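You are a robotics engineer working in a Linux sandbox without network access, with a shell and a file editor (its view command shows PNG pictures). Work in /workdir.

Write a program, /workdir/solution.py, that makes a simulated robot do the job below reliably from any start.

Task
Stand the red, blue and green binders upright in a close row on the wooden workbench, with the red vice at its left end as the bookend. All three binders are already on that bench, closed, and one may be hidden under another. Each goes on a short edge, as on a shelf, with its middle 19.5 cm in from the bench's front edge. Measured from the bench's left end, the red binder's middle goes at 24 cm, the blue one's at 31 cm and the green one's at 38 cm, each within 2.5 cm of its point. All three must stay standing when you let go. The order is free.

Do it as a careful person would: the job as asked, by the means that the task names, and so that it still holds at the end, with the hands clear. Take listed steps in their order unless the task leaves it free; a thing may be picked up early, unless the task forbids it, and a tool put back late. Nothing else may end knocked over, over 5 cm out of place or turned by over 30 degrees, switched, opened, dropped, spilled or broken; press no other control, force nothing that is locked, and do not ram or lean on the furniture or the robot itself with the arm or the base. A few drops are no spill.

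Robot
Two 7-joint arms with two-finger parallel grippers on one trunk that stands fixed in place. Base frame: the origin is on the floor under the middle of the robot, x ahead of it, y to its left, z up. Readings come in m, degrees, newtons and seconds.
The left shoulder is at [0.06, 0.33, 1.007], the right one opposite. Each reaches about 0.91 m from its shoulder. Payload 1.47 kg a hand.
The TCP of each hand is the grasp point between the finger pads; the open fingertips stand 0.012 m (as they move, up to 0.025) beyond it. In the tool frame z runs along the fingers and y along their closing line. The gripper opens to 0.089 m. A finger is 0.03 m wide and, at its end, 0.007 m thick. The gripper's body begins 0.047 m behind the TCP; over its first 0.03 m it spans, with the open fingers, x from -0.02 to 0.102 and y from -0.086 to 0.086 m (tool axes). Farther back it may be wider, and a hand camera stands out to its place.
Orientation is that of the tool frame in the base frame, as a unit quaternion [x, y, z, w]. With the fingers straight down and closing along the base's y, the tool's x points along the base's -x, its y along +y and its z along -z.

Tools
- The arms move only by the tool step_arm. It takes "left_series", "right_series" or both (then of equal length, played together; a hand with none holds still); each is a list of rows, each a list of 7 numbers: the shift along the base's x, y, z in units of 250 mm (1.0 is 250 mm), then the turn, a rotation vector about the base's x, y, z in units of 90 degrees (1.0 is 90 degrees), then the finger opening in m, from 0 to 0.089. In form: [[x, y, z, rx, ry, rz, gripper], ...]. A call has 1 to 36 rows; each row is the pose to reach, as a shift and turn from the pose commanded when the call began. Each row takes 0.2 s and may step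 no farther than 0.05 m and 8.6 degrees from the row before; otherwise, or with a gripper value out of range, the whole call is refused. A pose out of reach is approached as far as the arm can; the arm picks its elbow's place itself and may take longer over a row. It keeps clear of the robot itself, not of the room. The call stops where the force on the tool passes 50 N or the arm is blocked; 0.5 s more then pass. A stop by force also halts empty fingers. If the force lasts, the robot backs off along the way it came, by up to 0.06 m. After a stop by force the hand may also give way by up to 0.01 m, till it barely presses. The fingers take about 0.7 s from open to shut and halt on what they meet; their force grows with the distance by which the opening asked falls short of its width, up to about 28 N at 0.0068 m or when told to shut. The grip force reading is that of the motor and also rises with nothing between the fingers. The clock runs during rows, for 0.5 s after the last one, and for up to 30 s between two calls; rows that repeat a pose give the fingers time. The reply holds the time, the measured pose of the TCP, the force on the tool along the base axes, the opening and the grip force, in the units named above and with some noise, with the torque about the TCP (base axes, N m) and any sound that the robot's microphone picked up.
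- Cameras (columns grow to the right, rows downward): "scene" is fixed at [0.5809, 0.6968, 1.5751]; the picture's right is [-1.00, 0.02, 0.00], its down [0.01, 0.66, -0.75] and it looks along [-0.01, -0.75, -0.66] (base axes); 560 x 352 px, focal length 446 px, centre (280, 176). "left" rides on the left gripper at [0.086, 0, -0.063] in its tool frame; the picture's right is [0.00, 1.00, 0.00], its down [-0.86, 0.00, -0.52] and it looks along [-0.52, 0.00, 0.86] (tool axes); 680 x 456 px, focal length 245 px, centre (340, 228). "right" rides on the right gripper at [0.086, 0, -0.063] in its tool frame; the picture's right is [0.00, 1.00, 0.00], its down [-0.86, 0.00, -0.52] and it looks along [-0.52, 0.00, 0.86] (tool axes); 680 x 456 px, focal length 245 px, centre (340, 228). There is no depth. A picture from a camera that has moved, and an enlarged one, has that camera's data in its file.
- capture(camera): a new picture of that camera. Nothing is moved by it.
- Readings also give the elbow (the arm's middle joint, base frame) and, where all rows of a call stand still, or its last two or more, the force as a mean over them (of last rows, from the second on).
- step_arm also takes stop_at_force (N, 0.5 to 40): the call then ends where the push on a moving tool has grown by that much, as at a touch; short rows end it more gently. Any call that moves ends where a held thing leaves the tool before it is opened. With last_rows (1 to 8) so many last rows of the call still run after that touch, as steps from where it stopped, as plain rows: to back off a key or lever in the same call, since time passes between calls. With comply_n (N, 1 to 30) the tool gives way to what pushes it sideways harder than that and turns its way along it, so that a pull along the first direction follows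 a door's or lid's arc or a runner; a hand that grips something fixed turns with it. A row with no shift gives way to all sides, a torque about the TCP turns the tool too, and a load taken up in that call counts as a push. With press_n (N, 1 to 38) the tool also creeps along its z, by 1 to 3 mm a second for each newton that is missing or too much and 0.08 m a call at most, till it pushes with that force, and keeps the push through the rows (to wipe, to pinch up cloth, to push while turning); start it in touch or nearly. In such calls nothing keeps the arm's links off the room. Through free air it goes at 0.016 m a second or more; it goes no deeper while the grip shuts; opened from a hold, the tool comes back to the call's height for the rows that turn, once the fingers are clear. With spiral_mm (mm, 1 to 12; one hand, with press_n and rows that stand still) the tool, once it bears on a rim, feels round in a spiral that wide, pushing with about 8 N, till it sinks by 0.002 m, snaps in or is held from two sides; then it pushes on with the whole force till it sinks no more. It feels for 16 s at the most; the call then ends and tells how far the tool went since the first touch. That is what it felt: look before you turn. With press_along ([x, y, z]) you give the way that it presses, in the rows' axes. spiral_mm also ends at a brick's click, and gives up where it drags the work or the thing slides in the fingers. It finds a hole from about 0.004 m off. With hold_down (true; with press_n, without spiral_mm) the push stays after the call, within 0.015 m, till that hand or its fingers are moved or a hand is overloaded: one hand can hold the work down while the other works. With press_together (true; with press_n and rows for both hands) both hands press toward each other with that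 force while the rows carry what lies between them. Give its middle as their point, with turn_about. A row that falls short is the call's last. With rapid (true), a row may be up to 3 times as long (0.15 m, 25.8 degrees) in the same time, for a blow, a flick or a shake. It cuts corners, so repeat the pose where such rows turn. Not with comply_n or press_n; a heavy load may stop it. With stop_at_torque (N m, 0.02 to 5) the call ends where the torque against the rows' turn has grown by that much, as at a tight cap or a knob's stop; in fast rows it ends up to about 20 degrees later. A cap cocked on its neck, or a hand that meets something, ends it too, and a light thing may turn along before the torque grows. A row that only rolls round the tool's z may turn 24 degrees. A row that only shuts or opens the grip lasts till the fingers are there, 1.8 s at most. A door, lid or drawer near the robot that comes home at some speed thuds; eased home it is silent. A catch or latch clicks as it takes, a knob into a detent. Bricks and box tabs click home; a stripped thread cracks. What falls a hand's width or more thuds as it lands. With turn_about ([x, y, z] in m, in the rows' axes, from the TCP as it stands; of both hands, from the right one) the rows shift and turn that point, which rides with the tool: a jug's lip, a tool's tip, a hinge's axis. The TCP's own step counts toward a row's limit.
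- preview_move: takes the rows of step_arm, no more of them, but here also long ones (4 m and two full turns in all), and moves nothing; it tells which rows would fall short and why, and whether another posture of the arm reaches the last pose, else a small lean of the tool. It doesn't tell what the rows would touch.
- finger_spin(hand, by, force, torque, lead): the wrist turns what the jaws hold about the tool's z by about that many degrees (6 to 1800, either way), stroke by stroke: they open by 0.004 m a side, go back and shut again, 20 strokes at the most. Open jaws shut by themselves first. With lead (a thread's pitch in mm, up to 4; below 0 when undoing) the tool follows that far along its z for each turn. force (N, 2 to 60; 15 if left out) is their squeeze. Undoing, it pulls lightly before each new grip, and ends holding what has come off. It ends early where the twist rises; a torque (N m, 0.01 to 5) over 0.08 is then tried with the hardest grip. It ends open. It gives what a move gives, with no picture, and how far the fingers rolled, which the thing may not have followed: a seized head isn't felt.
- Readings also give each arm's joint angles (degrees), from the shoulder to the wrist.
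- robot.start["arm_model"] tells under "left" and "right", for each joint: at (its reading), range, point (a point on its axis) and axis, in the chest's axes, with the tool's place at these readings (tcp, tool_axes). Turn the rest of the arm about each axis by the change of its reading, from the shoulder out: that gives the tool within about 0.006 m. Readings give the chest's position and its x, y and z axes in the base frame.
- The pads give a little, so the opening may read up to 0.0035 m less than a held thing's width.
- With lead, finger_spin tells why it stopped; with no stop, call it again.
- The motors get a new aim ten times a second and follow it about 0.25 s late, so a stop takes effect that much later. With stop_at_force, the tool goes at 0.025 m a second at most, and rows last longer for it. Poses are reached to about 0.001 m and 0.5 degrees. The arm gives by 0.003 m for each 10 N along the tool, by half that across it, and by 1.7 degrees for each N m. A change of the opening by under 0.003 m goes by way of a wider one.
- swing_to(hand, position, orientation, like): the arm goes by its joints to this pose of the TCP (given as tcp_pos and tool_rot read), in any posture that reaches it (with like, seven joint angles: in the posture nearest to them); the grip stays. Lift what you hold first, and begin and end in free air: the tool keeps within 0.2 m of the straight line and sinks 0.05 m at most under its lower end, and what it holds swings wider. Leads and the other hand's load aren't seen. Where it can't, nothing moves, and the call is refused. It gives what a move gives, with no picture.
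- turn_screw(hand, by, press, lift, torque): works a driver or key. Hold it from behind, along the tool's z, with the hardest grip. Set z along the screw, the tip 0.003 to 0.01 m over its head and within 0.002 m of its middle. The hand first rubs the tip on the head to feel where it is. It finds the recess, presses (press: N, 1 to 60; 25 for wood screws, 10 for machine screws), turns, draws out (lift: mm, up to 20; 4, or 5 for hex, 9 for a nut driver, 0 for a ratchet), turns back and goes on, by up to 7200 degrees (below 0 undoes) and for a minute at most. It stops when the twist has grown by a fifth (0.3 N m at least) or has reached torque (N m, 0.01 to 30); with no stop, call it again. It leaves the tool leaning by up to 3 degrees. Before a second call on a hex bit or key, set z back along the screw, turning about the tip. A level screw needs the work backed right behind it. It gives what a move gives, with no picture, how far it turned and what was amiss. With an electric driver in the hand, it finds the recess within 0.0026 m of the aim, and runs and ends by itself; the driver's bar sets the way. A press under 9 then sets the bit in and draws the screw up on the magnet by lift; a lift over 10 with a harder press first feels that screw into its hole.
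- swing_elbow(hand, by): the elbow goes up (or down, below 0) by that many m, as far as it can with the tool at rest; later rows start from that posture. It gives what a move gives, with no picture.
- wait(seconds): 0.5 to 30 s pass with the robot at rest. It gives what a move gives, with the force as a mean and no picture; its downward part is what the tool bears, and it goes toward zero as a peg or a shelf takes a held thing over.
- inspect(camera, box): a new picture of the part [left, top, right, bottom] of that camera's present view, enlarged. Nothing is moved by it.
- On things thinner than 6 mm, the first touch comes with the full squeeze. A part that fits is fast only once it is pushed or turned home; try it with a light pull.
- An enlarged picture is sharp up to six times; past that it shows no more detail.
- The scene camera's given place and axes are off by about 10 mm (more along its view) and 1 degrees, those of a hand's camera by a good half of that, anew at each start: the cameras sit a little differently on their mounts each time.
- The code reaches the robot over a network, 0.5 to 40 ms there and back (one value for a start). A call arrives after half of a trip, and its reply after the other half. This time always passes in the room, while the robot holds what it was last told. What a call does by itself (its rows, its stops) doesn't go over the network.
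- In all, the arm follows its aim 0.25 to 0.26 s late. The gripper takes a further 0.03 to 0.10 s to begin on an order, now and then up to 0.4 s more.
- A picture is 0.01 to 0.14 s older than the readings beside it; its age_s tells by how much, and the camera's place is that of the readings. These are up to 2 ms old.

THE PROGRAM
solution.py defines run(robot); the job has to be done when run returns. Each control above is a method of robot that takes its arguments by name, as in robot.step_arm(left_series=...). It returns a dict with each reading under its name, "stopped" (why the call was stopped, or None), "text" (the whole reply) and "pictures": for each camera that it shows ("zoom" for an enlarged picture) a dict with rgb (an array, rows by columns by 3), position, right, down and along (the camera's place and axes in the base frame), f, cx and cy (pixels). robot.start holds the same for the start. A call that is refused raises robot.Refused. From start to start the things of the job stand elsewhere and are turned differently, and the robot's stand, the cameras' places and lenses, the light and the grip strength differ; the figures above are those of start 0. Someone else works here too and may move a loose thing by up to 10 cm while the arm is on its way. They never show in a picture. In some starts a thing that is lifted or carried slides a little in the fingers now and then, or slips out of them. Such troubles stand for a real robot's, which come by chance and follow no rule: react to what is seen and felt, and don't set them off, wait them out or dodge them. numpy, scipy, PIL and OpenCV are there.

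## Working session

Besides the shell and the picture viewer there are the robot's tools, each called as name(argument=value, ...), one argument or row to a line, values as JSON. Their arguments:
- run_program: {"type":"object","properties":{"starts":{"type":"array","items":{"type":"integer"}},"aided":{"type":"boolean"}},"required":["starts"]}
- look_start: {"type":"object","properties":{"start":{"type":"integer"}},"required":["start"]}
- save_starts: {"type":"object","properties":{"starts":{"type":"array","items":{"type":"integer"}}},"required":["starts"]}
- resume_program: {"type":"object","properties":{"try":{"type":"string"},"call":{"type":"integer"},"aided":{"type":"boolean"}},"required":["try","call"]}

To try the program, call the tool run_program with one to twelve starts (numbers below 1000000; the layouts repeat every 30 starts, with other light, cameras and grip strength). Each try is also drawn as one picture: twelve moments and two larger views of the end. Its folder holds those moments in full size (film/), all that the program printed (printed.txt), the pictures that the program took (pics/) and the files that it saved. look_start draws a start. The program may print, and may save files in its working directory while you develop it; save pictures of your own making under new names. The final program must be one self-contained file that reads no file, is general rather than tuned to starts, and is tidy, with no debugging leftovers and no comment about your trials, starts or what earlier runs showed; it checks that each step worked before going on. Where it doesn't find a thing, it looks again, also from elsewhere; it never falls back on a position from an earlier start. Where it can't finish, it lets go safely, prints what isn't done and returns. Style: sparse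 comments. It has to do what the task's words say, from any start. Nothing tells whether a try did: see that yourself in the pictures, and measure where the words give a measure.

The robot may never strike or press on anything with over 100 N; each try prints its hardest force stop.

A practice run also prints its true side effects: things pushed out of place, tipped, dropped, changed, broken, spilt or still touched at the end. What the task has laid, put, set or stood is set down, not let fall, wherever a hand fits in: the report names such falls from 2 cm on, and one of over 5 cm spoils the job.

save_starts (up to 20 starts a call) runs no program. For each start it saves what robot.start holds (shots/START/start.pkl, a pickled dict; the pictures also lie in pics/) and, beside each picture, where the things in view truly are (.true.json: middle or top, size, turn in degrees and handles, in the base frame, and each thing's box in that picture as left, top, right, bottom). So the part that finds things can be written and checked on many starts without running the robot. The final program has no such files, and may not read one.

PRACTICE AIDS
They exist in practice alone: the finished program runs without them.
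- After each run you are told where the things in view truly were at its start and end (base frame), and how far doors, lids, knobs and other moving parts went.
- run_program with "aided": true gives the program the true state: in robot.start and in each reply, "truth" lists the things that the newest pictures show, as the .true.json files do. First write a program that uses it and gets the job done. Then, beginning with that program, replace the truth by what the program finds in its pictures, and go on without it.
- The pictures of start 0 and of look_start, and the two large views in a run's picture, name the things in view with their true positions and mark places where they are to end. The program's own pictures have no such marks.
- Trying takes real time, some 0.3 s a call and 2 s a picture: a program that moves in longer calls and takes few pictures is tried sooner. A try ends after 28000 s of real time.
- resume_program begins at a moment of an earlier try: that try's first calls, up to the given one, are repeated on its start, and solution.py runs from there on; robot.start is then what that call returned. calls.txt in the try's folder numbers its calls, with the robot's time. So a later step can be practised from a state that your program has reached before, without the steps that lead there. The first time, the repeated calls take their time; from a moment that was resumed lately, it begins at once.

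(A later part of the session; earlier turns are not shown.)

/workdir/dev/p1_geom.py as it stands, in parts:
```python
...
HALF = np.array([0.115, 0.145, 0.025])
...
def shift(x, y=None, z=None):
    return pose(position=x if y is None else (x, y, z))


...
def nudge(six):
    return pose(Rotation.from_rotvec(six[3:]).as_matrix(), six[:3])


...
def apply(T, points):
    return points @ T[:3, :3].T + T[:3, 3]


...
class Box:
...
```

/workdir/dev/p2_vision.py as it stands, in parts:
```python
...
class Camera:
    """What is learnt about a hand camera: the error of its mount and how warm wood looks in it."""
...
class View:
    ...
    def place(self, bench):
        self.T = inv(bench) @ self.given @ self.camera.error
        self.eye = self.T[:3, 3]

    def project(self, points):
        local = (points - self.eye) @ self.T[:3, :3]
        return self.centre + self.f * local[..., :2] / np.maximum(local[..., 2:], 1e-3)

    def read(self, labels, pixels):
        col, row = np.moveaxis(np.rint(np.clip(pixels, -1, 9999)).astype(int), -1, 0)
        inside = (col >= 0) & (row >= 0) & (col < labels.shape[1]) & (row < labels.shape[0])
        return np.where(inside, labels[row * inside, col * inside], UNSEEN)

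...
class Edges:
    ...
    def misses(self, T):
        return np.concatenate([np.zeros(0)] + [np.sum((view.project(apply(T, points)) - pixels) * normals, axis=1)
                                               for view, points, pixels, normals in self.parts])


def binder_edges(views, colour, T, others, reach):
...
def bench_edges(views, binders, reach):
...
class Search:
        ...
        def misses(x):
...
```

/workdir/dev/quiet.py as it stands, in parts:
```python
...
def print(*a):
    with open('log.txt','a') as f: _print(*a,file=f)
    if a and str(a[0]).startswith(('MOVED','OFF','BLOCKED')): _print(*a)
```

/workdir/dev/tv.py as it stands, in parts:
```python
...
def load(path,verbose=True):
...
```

```bash
cd /workdir && cat dev/p1_geom.py dev/p2_vision.py
```

```text
"""Stand the red, blue and green binders in a row beside the vice.

Poses are 4x4 matrices in the bench frame: its origin is the front left corner of the bench top,
x points into the bench, y to the left and z up. A binder's x runs from its open edge to its spine,
its y from foot to head, and its z through the covers.
"""
import itertools

import cv2
import numpy as np
from numpy.linalg import inv, norm
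from scipy.ndimage import map_coordinates
from scipy.optimize import least_squares
from scipy.spatial.transform import Rotation

X, Y, Z = np.eye(3)
HANDS = ("left", "right")
PLACES = {"red": (0.195, -0.24), "blue": (0.195, -0.31), "green": (0.195, -0.38)}
HALF = np.array([0.115, 0.145, 0.025])
BENCH_HEIGHT, BENCH_DEPTH, BENCH_LENGTH = 0.9, 0.65, 1.5


# ---------------------------------------------------------------- geometry

def pose(rotation=np.eye(3), position=(0, 0, 0)):
    T = np.eye(4)
    T[:3, :3], T[:3, 3] = rotation, position
    return T


def shift(x, y=None, z=None):
    return pose(position=x if y is None else (x, y, z))


def turn(axis, degrees):
    return pose(Rotation.from_rotvec(np.radians(degrees) * np.asarray(axis)).as_matrix())


def nudge(six):
    return pose(Rotation.from_rotvec(six[3:]).as_matrix(), six[:3])


def spin(T):
    return pose(T[:3, :3])


def apply(T, points):
    return points @ T[:3, :3].T + T[:3, 3]


def rotvec(A, B):
    return Rotation.from_matrix(B[:3, :3] @ A[:3, :3].T).as_rotvec()


def distance(A, B):
    return norm(A[:3, 3] - B[:3, 3])


def angle(A, B):
    return np.degrees(norm(rotvec(A, B)))


def blend(A, B, share):
    rotation = Rotation.from_rotvec(share * rotvec(A, B)).as_matrix() @ A[:3, :3]
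    return pose(rotation, A[:3, 3] + share * (B[:3, 3] - A[:3, 3]))


def densify(path, step, degrees):
    out = [path[0]]
    for A, B in zip(path, path[1:]):
        n = max(1, int(np.ceil(max(distance(A, B) / step, angle(A, B) / degrees))))
        out += [blend(A, B, k / n) for k in range(1, n + 1)]
    return out


def extent(T):
    """Half the size of a binder along the frame's axes."""
    return np.abs(T[..., :3, :3]) @ HALF


def underside(T):
    return T[2, 3] - extent(T)[2]


def resting(T, x, y, height):
    """The binder turned like T, over (x, y), with its lowest point at this height."""
    return pose(T[:3, :3], (x, y, height + extent(T)[2]))


def lean(T, axis):
    """Degrees between one of a binder's axes and the vertical."""
    return np.degrees(np.arccos(min(1.0, abs(T[2, axis]))))


def levelled(T):
    """T turned the least that makes one of its axes vertical."""
    k = np.argmax(np.abs(T[2, :3]))
    axis = np.cross(T[:3, k] * np.sign(T[2, k]), Z)
    return pose(turn(axis / max(norm(axis), 1e-12), lean(T, k))[:3, :3] @ T[:3, :3], T[:3, 3])


class Box:
    def __init__(self, T, half=HALF):
        self.T, self.inverse, self.half = T, inv(T), np.asarray(half)

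    @classmethod
    def between(cls, low, high):
        low, high = np.array(low), np.array(high)
        return cls(shift((low + high) / 2), (high - low) / 2)

    def corners(self):
        return apply(self.T, np.array(list(itertools.product((-1, 1), repeat=3))) * self.half)

    def clearance(self, points):
        out = np.abs(apply(self.inverse, points)) - self.half
        return norm(np.maximum(out, 0), axis=-1) + np.minimum(out.max(axis=-1), 0)

    def hides(self, eye, points):
        start = apply(self.inverse, eye)
        ray = apply(self.inverse, points) - start
        ray[np.abs(ray) < 1e-9] = 1e-9
        a, b = (-self.half - start) / ray, (self.half - start) / ray
        enter, leave = np.minimum(a, b).max(axis=-1), np.maximum(a, b).min(axis=-1)
        return (enter < leave) & (enter < 0.99) & (leave > 0)


BENCH = Box.between((0, -BENCH_LENGTH, -0.3), (BENCH_DEPTH, 0, 0))
VICE = Box.between((-0.06, -0.168, 0), (0.125, -0.01, 0.125))
BINS = Box.between((0.38, -0.55, 0), (BENCH_DEPTH, 0, 0.16))


# ---------------------------------------------------------------- pictures

GREY, DARK, WOOD, RED, BLUE, GREEN, UNSEEN = range(7)
LABELS = {"wood": WOOD, "red": RED, "blue": BLUE, "green": GREEN}
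CONTRAST = {"wood": (1, 0, -1.15), "red": (1, -1.5, 0), "blue": (-1.5, 0, 1), "green": (-0.75, 1, -0.75)}
FACES = [(axis, side) for axis in range(3) for side in (-1, 1)]
PAGES = [(0, -1), (1, 1)]
FLIPS = [np.eye(4), turn(X, 180), turn(Y, 180), turn(Z, 180)]


def face_samples(spacing):
    points, normals, areas, pages = [], [], [], []
    for axis, side in FACES:
        counts = [1 if k == axis else max(2, round(2 * HALF[k] / spacing)) for k in range(3)]
        ticks = [[side * HALF[k]] if k == axis else ((np.arange(n) + 0.5) * 2 / n - 1) * HALF[k]
                 for k, n in enumerate(counts)]
        grid = list(itertools.product(*ticks))
        points += grid
        normals += [side * np.eye(3)[axis]] * len(grid)
        areas += [4 * HALF.prod() / HALF[axis] / len(grid)] * len(grid)
        pages += [(axis, side) in PAGES] * len(grid)
    return np.array(points), np.array(normals), np.array(areas), np.array(pages)


COARSE, FINE = face_samples(0.045), face_samples(0.012)


class Camera:
    """What is learnt about a hand camera: the error of its mount and how warm wood looks in it."""

    def __init__(self, rgb):
        self.error = np.eye(4)
        r, _, b = np.moveaxis(cv2.GaussianBlur(rgb, (0, 0), 1.5) + 4.0, 2, 0)
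        warmth = np.log(r / b)
        warmth = warmth[(warmth > -0.3) & (warmth < 0.7) & (r > 60)]
        self.wood = 0.22
        for _ in range(8):
            cold, warm = warmth[warmth < self.wood], warmth[warmth >= self.wood]
            if cold.size and warm.size:
                self.wood = 0.4 * np.median(cold) + 0.6 * np.median(warm)


class View:
    def __init__(self, camera, picture):
        axes = Rotation.from_matrix(np.column_stack([picture[k] for k in ("right", "down", "along")]))
        self.camera, self.given = camera, pose(axes.as_matrix(), picture["position"])
        self.f, self.centre = picture["f"], np.array([picture["cx"], picture["cy"]]) - 0.5
        rgb = cv2.GaussianBlur(np.asarray(picture["rgb"], np.float32), (0, 0), 0.7)
        self.contrast = {name: rgb @ np.float32(weights) for name, weights in CONTRAST.items()}
        r, g, b = np.moveaxis(rgb + 4, 2, 0)
        self.labels = np.select(
            [(r > 1.8 * g) & (r > 1.8 * b), (b > 1.35 * g) & (b > 1.8 * r), (g > 1.35 * r) & (g > 1.22 * b),
             r + g + b < 150, np.log(r / b) > camera.wood],
            [RED, BLUE, GREEN, DARK, WOOD], GREY)
        self.place(np.eye(4))

    def place(self, bench):
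        self.T = inv(bench) @ self.given @ self.camera.error
        self.eye = self.T[:3, 3]

    def project(self, points):
        local = (points - self.eye) @ self.T[:3, :3]
        return self.centre + self.f * local[..., :2] / np.maximum(local[..., 2:], 1e-3)

    def read(self, labels, pixels):
        col, row = np.moveaxis(np.rint(np.clip(pixels, -1, 9999)).astype(int), -1, 0)
        inside = (col >= 0) & (row >= 0) & (col < labels.shape[1]) & (row < labels.shape[0])
        return np.where(inside, labels[row * inside, col * inside], UNSEEN)

    def binder_labels(self, colour):
        """The labels, without the vice and the bins where these have the binder's colour."""
        mask = np.zeros(self.labels.shape, np.uint8)
        for box in (VICE, BINS) if colour == "red" else (BINS,):
            outline = np.clip(self.project(box.corners()), -20000, 20000).astype(np.int32)
            cv2.fillConvexPoly(mask, cv2.convexHull(outline), 1)
        return np.where((mask > 0) & (self.labels == LABELS[colour]), UNSEEN, self.labels)

    def find_edge(self, name, points, along, inward, reach):
        """Where the named colour ends, near each point of an edge: pixels, normals and success."""
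        at = self.project(points)
        normal = (self.project(points + 0.002 * along) - at) @ np.array([[0, 1], [-1, 0]])
        normal /= np.maximum(norm(normal, axis=1, keepdims=True), 1e-9)
        outward = np.sum(normal * (at - self.project(points + 0.002 * inward)), axis=1, keepdims=True)
        normal *= np.where(outward < 0, -1, 1)
        steps = np.arange(-reach - 4, reach + 4.01, 0.5)
        line = at[:, None] + steps[:, None] * normal[:, None]
        labels = self.read(self.labels, line)
        own, seen = labels == LABELS[name], labels != UNSEEN
        k = np.arange(8, len(steps) - 8)
        ends = (own[:, k] & own[:, k - 2] & own[:, k - 4] & ~own[:, k + 1] & ~own[:, k + 3] & ~own[:, k + 5]
                & seen[:, k + 8])
        best = k[np.argmin(np.where(ends, np.abs(steps[k]), np.inf), axis=1)]
        profile = map_coordinates(self.contrast[name], [line[..., 1], line[..., 0]], order=1, mode="nearest")
        window = best[:, None] + np.arange(-6, 7)
        fall = np.maximum(np.take_along_axis(-np.gradient(profile, axis=1), window, 1), 0) ** 3 + 1e-9
        offset = (fall * steps[window]).sum(axis=1) / fall.sum(axis=1)
        return at + offset[:, None] * normal, normal, ends.any(axis=1), seen[:, len(steps) // 2]


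class Edges:
    """Points on a thing's edges, paired with the places where the views show these edges."""

    def __init__(self):
        self.parts, self.expected = [], 0

    def add(self, view, name, T, points, along, inward, reach, boxes):
        world = apply(T, points)
        pixels, normals, found, seen = view.find_edge(name, world, T[:3, :3] @ along, T[:3, :3] @ inward, reach)
        for box in boxes:
            seen &= ~box.hides(view.eye, world)
        self.expected += seen.sum()
        keep = found & seen
        if keep.sum() >= 2:
            self.parts.append((view, points[keep], pixels[keep], normals[keep]))

    def misses(self, T):
        return np.concatenate([np.zeros(0)] + [np.sum((view.project(apply(T, points)) - pixels) * normals, axis=1)
                                               for view, points, pixels, normals in self.parts])


def binder_edges(views, colour, T, others, reach):
    edges = Edges()
    for view in views:
        eye = apply(inv(T), view.eye)
        shown = [(axis, side) for axis, side in FACES if side * eye[axis] > HALF[axis] and (axis, side) not in PAGES]
        for axis, side in shown:
            thin = (side * eye[axis] - HALF[axis]) / norm(eye) < (0.06 if axis == 2 else 0.12)
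            for border, sign in FACES:
                if thin or border == axis or (border, sign) in shown:
                    continue
                run = 3 - axis - border
                points = np.zeros((int(HALF[run] / 0.006), 3))
                points[:, axis], points[:, border] = side * HALF[axis], sign * HALF[border]
                points[:, run] = np.linspace(0.01 - HALF[run], HALF[run] - 0.01, len(points))
                edges.add(view, colour, T, points, np.eye(3)[run], -sign * np.eye(3)[border], reach, others + [VICE])
    return edges


def bench_edges(views, binders, reach):
    edges, boxes = Edges(), binders + [VICE, BINS]
    front, end = np.outer(np.arange(0.2, 1.3, 0.015), -Y), np.outer(np.arange(0.14, 0.4, 0.008), X)
    for view in views:
        # Seen from outside, the wood of the top runs on down the side of the slab.
        if view.eye[0] > -0.015:
            edges.add(view, "wood", np.eye(4), front, Y, X, reach, boxes)
        if view.eye[1] < 0.015:
            edges.add(view, "wood", np.eye(4), end, X, -Y, reach, boxes)
    return edges


def find_bench(views):
    """The bench's rough pose in the base frame, or None."""
    cell = 0.005
    xs, ys = np.arange(0.2, 1.6, cell), np.arange(1.1, -1.6, -cell)
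    grid = np.stack(np.meshgrid(xs, ys, [BENCH_HEIGHT], indexing="ij"), axis=-1)[:, :, 0]
    size = (round(BENCH_LENGTH / cell), round(BENCH_DEPTH / cell))
    best, bench = 0.1 / cell ** 2, None
    for view in views:
        view.place(np.eye(4))
    for yaw in range(-20, 21, 2):
        labels = np.array([view.read(view.labels, view.project(apply(turn(Z, yaw), grid))) for view in views])
        votes = np.float32((labels == WOOD).sum(axis=0) - (labels == GREY).sum(axis=0))
        total = cv2.boxFilter(votes, -1, size, anchor=(0, 0), normalize=False, borderType=cv2.BORDER_CONSTANT)
        if total.max() > best:
            best, corner = total.max(), grid[np.unravel_index(total.argmax(), total.shape)]
            bench = turn(Z, yaw) @ shift(corner)
    return bench


class Search:
    """Scores poses of one binder by how much of its colour they explain, and looks for the best."""

    def __init__(self, views, colour, others):
        self.views, self.colour, self.others = views, colour, others
        self.labels = [view.binder_labels(colour) for view in views]
        self.random = np.random.default_rng(0)
        cover = np.array([-0.6, -0.2, -1.5, -0.6, -0.6, -0.6, 0])
        side, pages = np.array([0, -0.2, -1.5, -0.6, -0.6, -0.6, 0]), np.array([0.3, -0.2, -0.5, -0.6, -0.6, -0.6, 0])
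        cover[LABELS[colour]], side[LABELS[colour]], pages[LABELS[colour]] = 1, 1, -1
        self.worth = np.array([cover, side, pages])

    def score(self, poses, exact=False):
        """In binder covers seen squarely; `exact` tells the page edges from the spine and foot."""
        points, normals, areas, pages = FINE if exact else COARSE
        kind = 2 * pages if exact else 1 * (normals[:, 2] == 0)
        axes = np.swapaxes(poses[:, :3, :3], 1, 2)
        points, normals = points @ axes + poses[:, None, :3, 3], normals @ axes
        total = np.zeros(len(poses))
        for view, labels in zip(self.views, self.labels):
            ray = view.eye - points
            weight = areas * np.sum(ray * normals, axis=-1) * 0.25 / norm(ray, axis=-1) ** 3
            which, sample = np.nonzero(weight > 0)
            facing = points[which, sample]
            worth = self.worth[kind[sample], view.read(labels, view.project(facing))]
            for box in self.others:
                worth[box.hides(view.eye, facing)] = 0
            total += np.bincount(which, worth * weight[which, sample], len(poses))
        return total / (4 * HALF[0] * HALF[1])

    def seeds(self, height, count):
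        """Places on a level plane that look like the binder's colour."""
        spots = self.random.uniform((-0.15, -1.25, height), (0.45, -0.05, height), (20000, 3))
        votes = sum(view.read(labels, view.project(spots)) == LABELS[self.colour]
                    for view, labels in zip(self.views, self.labels))
        if votes.sum() < 10:
            return None
        return spots[self.random.choice(len(spots), count, p=votes ** 2 / np.sum(votes ** 2)), :2]

    def climb(self, roll, pitch, height, tilt_spread):
        def poses(rows):
            T = np.tile(np.eye(4), (len(rows), 1, 1))
            T[:, :3, :3] = Rotation.from_euler("ZYX", rows[:, 2:], degrees=True).as_matrix()
            T[:, :2, 3], T[:, 2, 3] = rows[:, :2], height + extent(T)[:, 2]
            return T

        count = 1500 if tilt_spread else 600
        spots = self.seeds(height + extent(turn(Y, pitch) @ turn(X, roll))[2], count)
        if spots is None:
            return None
        rows = np.column_stack([spots, self.random.uniform(-90, 90, count), np.tile([pitch, roll], (count, 1))])
        spread = np.array([0.05, 0.05, 20, 0.25 * tilt_spread, tilt_spread])
        rows += self.random.normal(size=rows.shape) * spread
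        for _ in range(9):
            elite = rows[np.argsort(-self.score(poses(rows)))[:20]]
            spread *= 0.68
            rows = np.vstack([elite, np.repeat(elite, 12, axis=0) + self.random.normal(size=(240, 5)) * spread])
        return poses(elite[:1])[0]

    def best_flip(self, T, like):
        options = np.array([T @ flip for flip in FLIPS])
        return options[np.argmax(self.score(options, True) - 0.0002 * np.array([angle(o, like) for o in options]))]

    def fit(self, T, free):
        """Fit to the edges, in all six freedoms or only those of a thing at rest. Gives a share of edges met."""
        for reach in (9, 5, 3):
            edges = binder_edges(self.views, self.colour, T, self.others, reach)

            def moved(x, start=T):
                six = x if free else np.array([x[0], x[1], 0, 0, 0, x[2]])
                return pose(nudge(six)[:3, :3] @ start[:3, :3], start[:3, 3] + six[:3])

            prior = np.repeat([40, 8], 3) if free else np.array([40, 40, 8])
            T = moved(least_squares(lambda x: np.concatenate([edges.misses(moved(x)), prior * x]),
                                    np.zeros(len(prior)), loss="cauchy", f_scale=reach / 4, x_scale=0.01).x)
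        met = np.sum(np.abs(edges.misses(T)) < 1.0)
        return T, met / max(edges.expected, 25)

    def at_rest(self, T):
        level = levelled(T)
        return resting(level, *T[:2, 3], 2 * HALF[2] * max(0, round(underside(level) / (2 * HALF[2]))))

    def settle(self, T, like):
        """The fitted pose near T: square on its support, unless the edges clearly say otherwise."""
        T = self.best_flip(T, like)
        if angle(T, levelled(T)) > 6:
            T, met = self.fit(T, True)
            if angle(T, levelled(T)) > 3:
                return T, met
        square, met = self.fit(self.at_rest(T), False)
        loose, met_loose = self.fit(square, True)
        if met_loose > met + 0.15 and angle(loose, square) > 3:
            return loose, met_loose
        return square, met

    def locate(self, expected=None):
        """The binder's pose and the share of its edges met, or (None, 0)."""
        like = np.eye(4) if expected is None else expected
        found = []
        if expected is not None:
            T, met = self.settle(expected, like)
            if met > 0.6:
                return T, met
            found.append((self.score(T[None], True)[0] + 0.05, T, met))
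        ways = [(0, 0, 0, 0), (0, 0, 0.05, 0), (0, 0, 0.1, 0), (90, 0, 0, 0), (0, 90, 0, 0),
                (45, 0, 0, 25), (135, 0, 0, 25)]
        for way in ways:
            T = self.climb(*way)
            if T is not None:
                T, met = self.settle(T, like)
                odd = 0.03 * (angle(T, levelled(T)) > 3)
                found.append((self.score(T[None], True)[0] - odd, T, met))
        found = [f for f in found if f[0] > 0.04]
        return max(found, key=lambda f: f[0] + 0.2 * f[2])[1:] if found else (None, 0)


def calibrate(views, cameras, bench, binders):
    """Fit the cameras' mounts, the bench and the binders together. Gives the bench and how well it is met."""
    def planar(x):
        return shift(x[0], x[1], 0), turn(Z, np.degrees(x[2]))

    for reach in (14, 9, 5, 3, 3):
        boxes = {colour: Box(T) for colour, T in binders.items()}
        for view in views:
            view.place(bench)
        rim = bench_edges(views, list(boxes.values()), reach)
        outlines = {colour: binder_edges(views, colour, T, [b for c, b in boxes.items() if c != colour], reach)
                    for colour, T in binders.items()}
        errors, start, poses = [camera.error for camera in cameras], bench, dict(binders)

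        def misses(x):
            nonlocal bench
            mounts, (move, rotate), rest = x[:12].reshape(2, 6), planar(x[12:15]), x[15:].reshape(-1, 3)
            bench = start @ move @ rotate
            for camera, error, six in zip(cameras, errors, mounts):
                camera.error = error @ nudge(six)
            for view in views:
                view.place(bench)
            for (colour, T), (move, rotate) in zip(poses.items(), map(planar, rest)):
                binders[colour] = move @ shift(T[:3, 3]) @ rotate @ spin(T)
            return np.concatenate([rim.misses(np.eye(4)), 30 * x] + [outlines[c].misses(binders[c]) for c in poses])

        misses(least_squares(misses, np.zeros(15 + 3 * len(poses)), loss="cauchy", f_scale=reach / 4,
                             x_scale=0.01, max_nfev=20).x)
    close = np.abs(rim.misses(np.eye(4))) < 1.0
    on_end = np.concatenate([np.zeros(0, bool)] + [points[:, 0] > 0 for _, points, _, _ in rim.parts])
    return bench, min(np.sum(close & on_end), np.sum(close & ~on_end))
```

```bash
cd /workdir && cat dev/lib0.py dev/e2.py dev/kin.py dev/tv.py dev/quiet.py dev/e3.py
```

```text
import numpy as np
from scipy.spatial.transform import Rotation as Rot
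np.set_printoptions(precision=4,suppress=True,linewidth=200)
def frame(z,x):
    z=np.array(z,float);z/=np.linalg.norm(z);x=np.array(x,float);x-=z*(x@z);x/=np.linalg.norm(x)
    return np.c_[x,np.cross(z,x),z]
def rot(axis,deg):
    return Rot.from_rotvec(np.radians(deg)*np.array(axis,float)).as_matrix()
DOWN=frame((0,0,-1),(-1,0,0))
class Bot:
    def __init__(s,robot):
        s.r=robot; s.last=robot.start; s.grip={'left':0.089,'right':0.089}
    def pose(s,h):
        return np.array(s.last[h+'_tcp_pos']),Rot.from_quat(s.last[h+'_tool_rot']).as_matrix()
    def show(s,h,tag=''):
        l=s.last; p,R=s.pose(h)
        print(tag,h,'t',l['t'],'p',p,'z',R[:,2],'x',R[:,0],'F',l[h+'_ft_force'],'M',l[h+'_moment'],'w',l[h+'_grip_width'],l[h+'_gripper_force'],'q',l[h+'_joint angles'],l['stopped'],[k for k in l['text'].split('\n') if not k.startswith(('left_','right_','t:','chest','stopped','left joints allow','right joints allow'))])
    def truth(s):
        for t in s.last.get('truth',[]):
            if 'binder' in t['name']: print('    ',t)
    def move(s,h,way,grip=None,step=0.03,turn=6,hold=0,tag='',**kw):
        p0,R0=s.pose(h)
        if grip is not None: s.grip[h]=grip
        pts=[];p,R=p0,R0
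        for p1,R1 in way:
            p1=p if p1 is None else np.array(p1,float); R1=R if R1 is None else R1
            rv=Rot.from_matrix(R1@R.T).as_rotvec()
            n=max(1,int(np.ceil(max(np.linalg.norm(p1-p)/step,np.degrees(np.linalg.norm(rv))/turn))))
            for k in range(1,n+1): pts.append((p+(p1-p)*k/n,Rot.from_rotvec(rv*k/n).as_matrix()@R))
            p,R=p1,R1
        pts+=[pts[-1]]*hold
        while pts:
            part,pts=pts[:28],pts[28:]
            rows=[[*((a-p0)/0.25),*(Rot.from_matrix(b@R0.T).as_rotvec()/(np.pi/2)),s.grip[h]] for a,b in part]
            s.last=s.r.step_arm(**{h+'_series':[[float(v) for v in r] for r in rows]},**kw)
            p0,R0=part[-1]
            if s.last['stopped']: break
        s.show(h,tag)
        return s.last
    def swing(s,h,p,R,like=None):
        kw={} if like is None else {'like':like}
        s.last=s.r.swing_to(hand=h,position=[float(v) for v in p],orientation=[float(v) for v in Rot.from_matrix(R).as_quat()],**kw)
        s.show(h,'swing')
    def wait(s,h,t=1):
        s.last=s.r.wait(seconds=t); s.show(h,'wait')
    def cap(s,c):
        return s.r.capture(camera=c)
        r=s.r.capture(camera=c)
        for t in r.get('truth',[]):
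            if 'binder' in t['name']: print('    ',t)
        return r
X,Y,Z=np.eye(3)
UP=frame((1,0,0),(0,0,1)); FL=frame((1,0,0),(0,1,0)); FR=frame((1,0,0),(0,-1,0)); DN=frame((1,0,0),(0,0,-1))
def binders(r): return [t for t in r.get('truth',[]) if 'binder' in t['name']]
def look(b,near,cams=('scene',)):
    out=[]
    for c in cams: out+=binders(b.r.capture(camera=c))
    print('   look',[(t['centre'],t['tilt'],t['yaw']) for t in out])
    t=min(out,key=lambda t:np.linalg.norm(np.array(t['centre'])-near))
    return np.array(t['centre'])
def erect(b,h,c,Rg,hh,ye=None):
    g=np.array([-0.115+0.022,hh,0])
    b.move(h,[(c+g-0.06*X,Rg)],grip=0.089,tag='pre')
    c2=look(b,c,(h,))
    if np.linalg.norm(c2-c)>0.003: print('MOVED',c2-c); return None
    if b.move(h,[(c+g,Rg)],stop_at_force=5,tag='in')['stopped']: look(b,c); print('BLOCKED'); return None
    b.move(h,[(None,None)],grip=0,hold=2,tag='shut')
    z0=c[2]-0.025
    way=[]
    def pose(th,ph,y,z0):
        R=rot(Y,ph)@rot(X,th)
        cz=z0+np.abs(R[2])@np.array([0.115,0.145,0.025])+0.002
        cx=c[0]+0.115-(rot(Y,ph)@np.array([0.115,0,-0.145*np.sin(np.radians(th))]))[0]
        return np.array([cx,y,cz])+R@g,R@Rg
    if ye is None:
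        b.move(h,[pose(th,0,c[1],z0) for th in range(0,91,5)],tag='rolled',hold=2)
        y=c[1]
    else:
        b.move(h,[pose(th,25*(th/90)**2,c[1],z0) for th in range(0,91,5)],tag='rolled',hold=2)
        look(b,c)
        b.move(h,[pose(90,25,ye,z0),pose(90,25,ye,0.9)],step=0.015,tag='stepped',hold=2)
        look(b,c)
        b.move(h,[pose(90,ph,ye,0.9) for ph in (20,15,10,5,0)],turn=3,tag='unpitched',hold=2)
        y=ye
    c2=look(b,np.array([c[0],y,1.045]))
    if np.linalg.norm(c2-(c[0],y,1.045))>0.012: print('OFF',c2-(c[0],y,1.045)); return None
    return c2
def slide(b,h,c,goal):
    p,R=b.pose(h)
    b.move(h,[(p,None),(p+(goal-c)*np.array([0,1,0]),None)],step=0.015,hold=3,tag='slid y')
    b.move(h,[(p+(goal-c)*np.array([1,1,0]),None)],step=0.015,hold=3,tag='slid x')
    look(b,goal)
    p,R=b.pose(h)
    b.move(h,[(p-0.003*Z,None)],hold=3,tag='down')
    b.move(h,[(None,None)],grip=0.058,hold=3,tag='open')
    look(b,goal,('scene',h))
    p,R=b.pose(h)
    b.move(h,[(p-0.07*X,None)],step=0.015,tag='out')
    look(b,goal)
def run(robot):
    b=Bot(robot)
    tr=robot.start['truth']
    bs=sorted([np.array(t['centre']) for t in binders(robot.start)],key=lambda c:(-c[1]))
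    red,blue,green=bs
    X0=red[0]-0.07; Y0=red[1]+0.32
    b.swing('left',(0.45,0.3,1.35),rot(Y,60)@UP,like=[33,-12,-9,79,-14,85,22])
    b.swing('right',(0.45,-0.2,1.33),rot(Y,60)@UP,like=[36,-8,-5,75,-15,87,28])
    b.cap('left');b.cap('right')
    blue=look(b,blue)
    for k in range(3):
        b.move('right',[(blue+(0.16,0,0.08),rot(Y,65)@UP)],grip=0.089)
        c=look(b,blue,('right',))
        if np.linalg.norm(c-blue)<0.003: break
        print('MOVED before hook',c-blue); blue=c
    b.move('right',[(blue+(0.16,0,0.013),None)],stop_at_force=4)
    d=X0+0.02-blue[0]
    b.move('right',[(blue+(0.137+d/2,0,0.013),None)],step=0.005,tag='half')
    b.move('right',[(blue+(0.137+d,0,0.013),None)],step=0.005,tag='pulled')
    b.move('right',[(blue+(0.15+d,0,0.02),None),(blue+(0.15+d,0,0.12),None),((0.42,-0.1,1.25),None)])
    blue=look(b,blue)
    red=look(b,red)
    b.swing('right',(red[0]-0.2,red[1],1.12),FL,like=[47,35,20,112,-118,83,54])
    c=erect(b,'right',red,FL,0)
    if c is None: return
    slide(b,'right',c,np.array([X0+0.195,Y0-0.24,1.045]))
    b.move('right',[((0.42,0.05,1.15),None),((0.42,-0.1,1.3),rot(Y,30)@UP),((0.42,-0.35,1.35),rot(Y,60)@UP)],grip=0.089)
    b.move('left',[((0.40,0.15,1.35),None)])
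    blue=look(b,blue)
    Rg=rot(Z,-15)@FR
    b.swing('left',(blue[0]-0.17,blue[1]+0.07,1.15),Rg,like=[79,22,-7,119,-120,66,59])
    c=erect(b,'left',blue,Rg,0.07,Y0-0.40)
    if c is None: return
    slide(b,'left',c,np.array([X0+0.195,Y0-0.31,1.045]))
    green=look(b,green)
    p,R=b.pose('left');b.move('left',[((X0-0.02,Y0-0.40,1.1),None),((green[0]-0.17,green[1],1.05),FR)],grip=0.089)
    c=erect(b,'left',green,FR,0)
    if c is None: return
    slide(b,'left',c,np.array([X0+0.195,Y0-0.38,1.045]))
import pickle,numpy as np
from scipy.spatial.transform import Rotation as Rot
class Arm:
    def __init__(s,m,chest):
        s.at=np.radians(m['at']); s.rng=np.radians(m['range']); s.p=np.array(m['point'])+chest
        s.a=np.array(m['axis']); s.a/=np.linalg.norm(s.a,axis=1)[:,None]
        s.tcp=np.array(m['tcp'])+chest; s.R=np.array(m['tool_axes']).T
    def fk(s,q):
        R=np.eye(3); t=np.zeros(3); P=[];A=[]
        for i in range(7):
            P.append(R@s.p[i]+t); A.append(R@s.a[i])
            r=Rot.from_rotvec(s.a[i]*(q[i]-s.at[i])).as_matrix()
            t=t+R@(s.p[i]-r@s.p[i]); R=R@r
        return R@s.tcp+t,R@s.R,np.array(P),np.array(A)
    def ik(s,pos,R,q,n=60):
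        q=np.array(q,float)
        for _ in range(n):
            p,r,P,A=s.fk(q)
            e=np.r_[pos-p,0.3*Rot.from_matrix(R@r.T).as_rotvec()]
            if np.linalg.norm(e)<1e-4: return q
            J=np.vstack([np.cross(A,p-P).T,0.3*A.T])
            dq=J.T@np.linalg.solve(J@J.T+1e-4*np.eye(6),e)
            dq*=min(1,0.3/np.abs(dq).max())
            q=np.clip(q+dq,s.rng[:,0],s.rng[:,1])
        return None
st=pickle.load(open('/workdir/shots/0/start.pkl','rb'))
arms={h:Arm(st['arm_model'][h],np.array(st['chest position'])) for h in('left','right')}
def frame(z,x):
    z=np.array(z,float);z/=np.linalg.norm(z);x=np.array(x,float);x-=z*(x@z);x/=np.linalg.norm(x)
    return np.c_[x,np.cross(z,x),z]
import pickle,sys,time,glob
exec(open('/workdir/dev/p1_geom.py').read()+open('/workdir/dev/p2_vision.py').read())
np.set_printoptions(precision=4,suppress=True,linewidth=200)
def desc(T):
    return None if T is None else f"{T[:3,3].round(4)} zyx {Rotation.from_matrix(T[:3,:3]).as_euler('ZYX',degrees=True).round(1)}"
def load(path,verbose=True):
    X0,Y0,v=pickle.load(open(path,'rb'))
    cams={h:Camera(p['rgb']) for h,p in v[:2]}
    views=[View(cams[h],p) for h,p in v]
    t=time.time()
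    bench=find_bench(views[:2])
    if verbose: print(path,'wood',[round(c.wood,2) for c in cams.values()],'rough',bench[:2,3]-(X0,Y0),np.degrees(bench[1,0]).round(1),round(time.time()-t,1))
    for w in views: w.place(bench)
    B={}
    for c in ('red','blue'):
        t=time.time()
        T,met=Search(views[:2],c,[Box(b) for b in B.values()]).locate()
        if verbose: print('  ',c,desc(T),round(met,2),round(time.time()-t,1))
        B[c]=T
    t=time.time()
    bench,n=calibrate(views,list(cams.values()),bench,B)
    print('  bench err',bench[:2,3]-(X0,Y0),np.degrees(bench[1,0]).round(2),n,round(time.time()-t,1))
    if verbose:
      for c in cams.values(): print('   mount',c.error[:3,3],np.degrees(rotvec(np.eye(4),c.error)).round(2))
    for c in ('red','blue','green'):
        t=time.time()
        T,met=Search([views[4],views[7]],c,[Box(b) for k,b in B.items() if k!=c]).locate(B.get(c))
        if verbose: print('  ',c,desc(T),round(met,2),round(time.time()-t,1))
    return views,cams,bench,B
if __name__=='__main__':
    for f in sorted(glob.glob('/workdir/runs/008_*/views.pkl')): load(f)
_print=print
def print(*a):
    with open('log.txt','a') as f: _print(*a,file=f)
    if a and str(a[0]).startswith(('MOVED','OFF','BLOCKED')): _print(*a)
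import pickle
X,Y,Z=np.eye(3)
UP=frame((1,0,0),(0,0,1))
def view(cam,tilt=0,spin=0):
    R=rot(X,tilt)@rot(Z,spin)@rot(Y,58.8)@UP
    return np.array(cam)-R@np.array([0.086,0,-0.063]),R
def run(robot):
    b=Bot(robot)
    red=max([np.array(t['centre']) for t in robot.start['truth'] if 'binder' in t['name']],key=lambda c:c[1])
    X0=red[0]-0.07; Y0=red[1]+0.32
    out=[]
    for h,s in(('left',1),('right',-1)):
        b.swing(h,*view((0.55,0.3*s,1.45)),like=[25,-10,-5,80,-12,87,20])
        out.append((h,b.cap(h)['pictures'][h]))
    for h,s,y in(('left',1,Y0-0.2),('right',-1,Y0-0.75)):
        for cam,tilt,spin in(((X0+0.02,y,1.42),0,45),((X0+0.02,y,1.36),-15*s,-45),((X0-0.03,0.44*s,1.45),-22*s,0)):
            b.move(h,[view(cam,tilt,spin)],hold=1)
            out.append((h,b.cap(h)['pictures'][h]))
    pickle.dump((X0,Y0,out),open('views.pkl','wb'))
```

```bash
cd /workdir && cat > dev/ov.py <<'E'
import pickle,sys
exec(open('/workdir/dev/p1_geom.py').read()+open('/workdir/dev/p2_vision.py').read())
X0,Y0,v=pickle.load(open(sys.argv[1],'rb'))
ims=[np.asarray(p['rgb']) for h,p in v]
sheet=np.vstack([np.hstack(ims[i:i+2]) for i in range(0,8,2)])
cv2.imwrite('/workdir/pics/ov.png',sheet[:,:,::-1])
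E
python3 dev/ov.py runs/008_start0/views.pkl; ls runs/008_start0 runs/008_start0/pics; python3 dev/tv.py
```

```text
runs/008_start0:
calls.txt
film
film.png
log.txt
pics
printed.txt
solution.py
views.pkl

runs/008_start0/pics:
000_left.json
000_left.png
000_right.json
000_right.png
000_scene.json
000_scene.png
002_left.json
002_left.png
005_right.json
005_right.png
007_left.json
007_left.png
010_left.json
010_left.png
012_left.json
012_left.png
014_right.json
014_right.png
017_right.json
017_right.png
019_right.json
019_right.png
/workdir/runs/008_start0/views.pkl wood [np.float64(0.29), np.float64(0.3)] rough [0. 0.] 0.0 1.0
   red [ 0.0683 -0.3098  0.025 ] zyx [-0.1  0.   0. ] 0.38 2.3
   blue [ 0.0574 -0.6128  0.075 ] zyx [-0.1  0.   0. ] 0.42 3.0
  bench err [0.0013 0.0026] -0.11 73 2.0
   mount [ 0.0003 -0.0006 -0.0097] [-0.14  0.32  0.23]
   mount [-0.0031  0.0054 -0.0063] [0.61 0.1  0.02]
   red [ 0.0709 -0.3217  0.025 ] zyx [-0.1  0.   0. ] 0.91 0.1
   blue [ 0.0609 -0.6096  0.075 ] zyx [-0.  0.  0.] 0.98 0.1
   green [-0.0511 -0.8526  0.145 ] zyx [-82.   0.  90.] 0.0 1.9
/workdir/runs/008_start19/views.pkl wood [np.float64(0.26), np.float64(0.22)] rough [0.005 0.005] 0.0 0.7
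   red [ 0.0576 -0.3081  0.025 ] zyx [0.6 0.  0. ] 0.26 2.4
   blue [ 0.0548 -0.6239  0.0614] zyx [   1.     0.3 -171.8] 0.49 2.6
  bench err [0.0006 0.0021] -0.04 70 3.8
   mount [ 0.0033  0.0025 -0.0152] [0.56 0.27 0.51]
   mount [-0.0028 -0.0017 -0.0198] [-0.01 -0.04  0.59]
   red [ 0.0704 -0.3237  0.025 ] zyx [0. 0. 0.] 0.89 0.1
   blue [ 0.0608 -0.6189  0.0763] zyx [   0.1    0.8 -176.2] 0.74 0.1
   green [-0.0366 -0.9232  0.145 ] zyx [-88.8   0.   90. ] 0.0 2.0
/workdir/runs/008_start2/views.pkl wood [np.float64(0.22), np.float64(0.27)] rough [ 0.    -0.015] 0.0 0.8
   red [ 0.0758 -0.3083  0.0458] zyx [-1.7 18.3 -2.8] 0.33 2.3
   blue [ 0.0625 -0.6057  0.075 ] zyx [-0.2  0.   0. ] 0.39 3.2
  bench err [0.0013 0.0008] -0.23 113 2.9
   mount [-0.0036 -0.0021 -0.01  ] [-0.94 -0.05 -0.02]
   mount [-0.0032  0.0033 -0.0076] [ 0.35 -0.52  0.18]
   red [ 0.0704 -0.3222  0.025 ] zyx [-179.9   -0.   180. ] 0.87 0.3
   blue [ 0.0609 -0.6076  0.075 ] zyx [0.1 0.  0. ] 0.99 0.1
   green [-0.0349 -0.9364  0.145 ] zyx [-95.5   0.   90. ] 0.0 1.8
/workdir/runs/008_start22/views.pkl wood [np.float64(0.28), np.float64(0.32)] rough [ 0.01  -0.005] 0.0 0.7
   red [ 0.0635 -0.31    0.025 ] zyx [0.3 0.  0. ] 0.42 2.1
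   blue [ 0.0534 -0.5975  0.075 ] zyx [0.2 0.  0. ] 0.54 2.3
  bench err [0.0021 0.003 ] -0.23 106 2.3
   mount [-0.0035 -0.0028 -0.0081] [ 0.49  0.12 -0.36]
   mount [-0.0048  0.0005 -0.0054] [-0.49  0.82  0.39]
   red [ 0.0706 -0.3232  0.025 ] zyx [0.1 0.  0. ] 0.92 0.1
   blue [ 0.0609 -0.6082  0.075 ] zyx [0.1 0.  0. ] 0.89 0.1
   green [-0.0486 -0.8949  0.145 ] zyx [-91.9   0.   90. ] 0.0 2.1
/workdir/runs/008_start3/views.pkl wood [np.float64(0.24), np.float64(0.2)] rough [ 0.   -0.01] 0.0 0.9
   red [ 0.0664 -0.2983  0.025 ] zyx [0.1 0.  0. ] 0.43 3.0
   blue [ 0.0642 -0.6018  0.0775] zyx [  -0.9    1.2 -170.7] 0.62 3.1
  bench err [-0.0025  0.0022] 0.4 108 6.7
   mount [ 0.0074 -0.0029 -0.0121] [-0.05 -0.48  0.19]
   mount [-0.0012 -0.0026 -0.0139] [ 0.02 -0.57 -0.64]
   red [ 0.0719 -0.3186  0.025 ] zyx [-0.3  0.   0. ] 0.86 0.2
   blue [ 0.0621 -0.62    0.0743] zyx [  -0.1    0.3 -174.1] 0.69 0.2
   green [-0.0552 -0.8946  0.1693] zyx [-91.9  13.6  86.3] 0.0 2.4
/workdir/runs/008_start5/views.pkl wood [np.float64(0.26), np.float64(0.17)] rough [0.005 0.   ] 0.0 1.1
   red [ 0.062  -0.3122  0.025 ] zyx [-0.3  0.   0. ] 0.39 2.8
   blue [ 0.0516 -0.6023  0.075 ] zyx [0.1 0.  0. ] 0.28 3.4
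  bench err [-0.0003  0.0011] -0.01 70 3.8
   mount [-0.0005 -0.007  -0.0112] [-0.77  0.27 -0.13]
   mount [-0.0011  0.0015 -0.014 ] [-0.03  0.67  0.09]
   red [ 0.0719 -0.3229  0.025 ] zyx [0. 0. 0.] 0.88 0.2
   blue [ 0.0616 -0.6095  0.075 ] zyx [0.1 0.  0. ] 0.99 0.2
   green [-0.0775 -0.8677  0.1671] zyx [-92.3  11.5  79.4] 0.0 2.4
```

View /workdir/pics/ov.png

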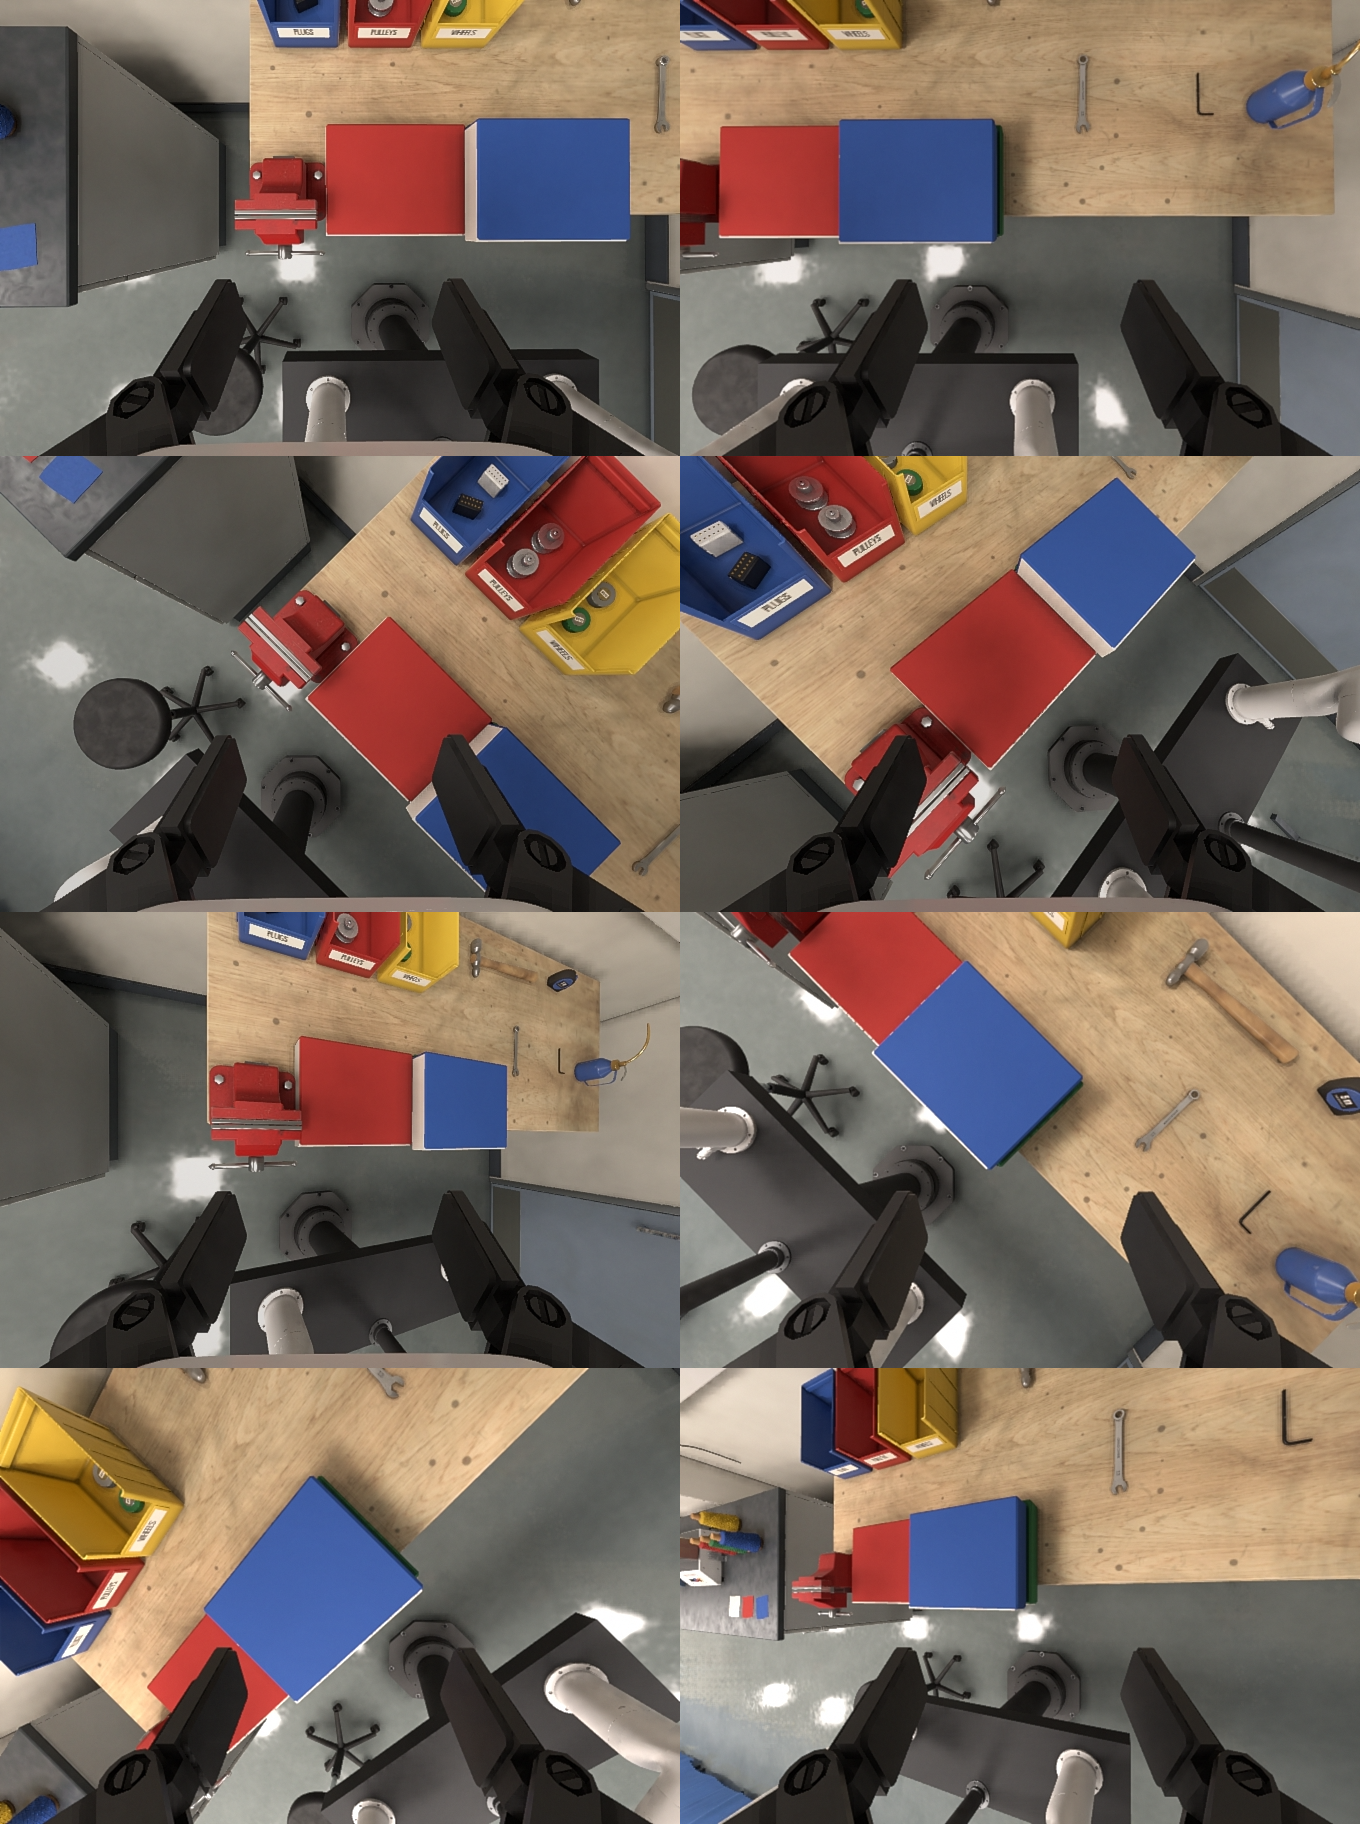

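```bash
cd /workdir && cat > dev/bias.py <<'E'
import pickle,sys,glob
exec(open('/workdir/dev/p1_geom.py').read()+open('/workdir/dev/p2_vision.py').read())
np.set_printoptions(precision=4,suppress=True,linewidth=200)
for f in sorted(glob.glob('/workdir/runs/008_*/views.pkl')):
    X0,Y0,v=pickle.load(open(f,'rb'))
    cams={h:Camera(p['rgb']) for h,p in v[:2]}
    views=[View(cams[h],p) for h,p in v]
    bench=shift(X0,Y0,0.9)
    B={'red':shift(0.07,-0.32,0.025),'blue':shift(0.06,-0.605,0.075)}
    x=np.zeros(12+6+1)
    for reach in (14,9,5,3,3):
        for w in views: w.place(bench)
        boxes={c:Box(T) for c,T in B.items()}
        rim=bench_edges(views,list(boxes.values()),reach)
        out={c:binder_edges(views,c,T,[b for k,b in boxes.items() if k!=c],reach) for c,T in B.items()}
        def mis(x):
            for cam,six in zip(cams.values(),x[:12].reshape(2,6)): cam.error=nudge(six)
            for w in views: w.place(bench)
            r=[rim.misses(np.eye(4))]
            ins=x[12:18].reshape(3,2)
            for c,e in out.items():
                for view,pts,pix,nrm in e.parts:
                    p=pts.copy()
                    for a in range(3):
                        p[:,a]+=np.where(np.isclose(pts[:,a],-HALF[a]),ins[a,0],0)-np.where(np.isclose(pts[:,a],HALF[a]),ins[a,1],0)
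                    r.append(np.sum((view.project(apply(B[c],p))-pix)*nrm,axis=1)-x[18])
            return np.concatenate(r+[10*x[:18],[0.1*x[18]]])
        x=least_squares(mis,x,loss='cauchy',f_scale=reach/4,x_scale=0.01).x
        r=mis(x)
    print(f[-20:],'L',x[:3]*1000,'R',x[6:9]*1000,'\n    inset x-,x+,y-,y+,z-,z+',(x[12:18]*1000).round(1),'px',x[18].round(2),'mad',np.median(np.abs(r)).round(2))
E
python3 dev/bias.py; cat runs/008_start0/pics/002_left.json
```

```text
008_start0/views.pkl L [-0.5749  0.0574 -5.4821] R [-2.5961  4.0424 -2.9452] 
    inset x-,x+,y-,y+,z-,z+ [ 0.8 -0.4 -1.6 -0.1 -7.9  2.1] px 0.32 mad 0.12
08_start19/views.pkl L [  2.1758   2.903  -11.7453] R [ -2.3006  -0.8515 -17.3174] 
    inset x-,x+,y-,y+,z-,z+ [ 0.1 -0.2 -3.   0.2 -1.1  1.7] px 0.39 mad 0.11
008_start2/views.pkl L [-4.0735 -0.6843 -7.6514] R [-1.9884  0.9938 -5.4045] 
    inset x-,x+,y-,y+,z-,z+ [-0.1  0.1 -2.  -0.3 -1.4  2.1] px 0.35 mad 0.13
08_start22/views.pkl L [-3.5103 -0.5757 -2.7338] R [-2.2329 -1.5164  0.9671] 
    inset x-,x+,y-,y+,z-,z+ [ 1.2  0.3 -0.6 -0.9 45.3  2.7] px 0.26 mad 0.11
008_start3/views.pkl L [ 2.0862 -4.4743 -9.4788] R [ -2.5592   3.0026 -11.4319] 
    inset x-,x+,y-,y+,z-,z+ [ 0.  -1.2 -3.1 -0.6 -9.   1.5] px 0.56 mad 0.14
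008_start5/views.pkl L [-0.9273 -6.1874 -7.8869] R [  0.3095   1.3935 -10.3793] 
    inset x-,x+,y-,y+,z-,z+ [ 0.2 -0.6 -4.   0.1 -0.7  1.3] px 0.64 mad 0.15
{"position": [0.5491, 0.301, 1.4506], "right": [-0.0005, -1.0, 0.0014], "down": [-1.0, 0.0005, -0.0036], "along": [0.0036, -0.0014, -1.0], "f": 245.1, "cx": 340.0, "cy": 228.0, "age_s": 0.03}
```

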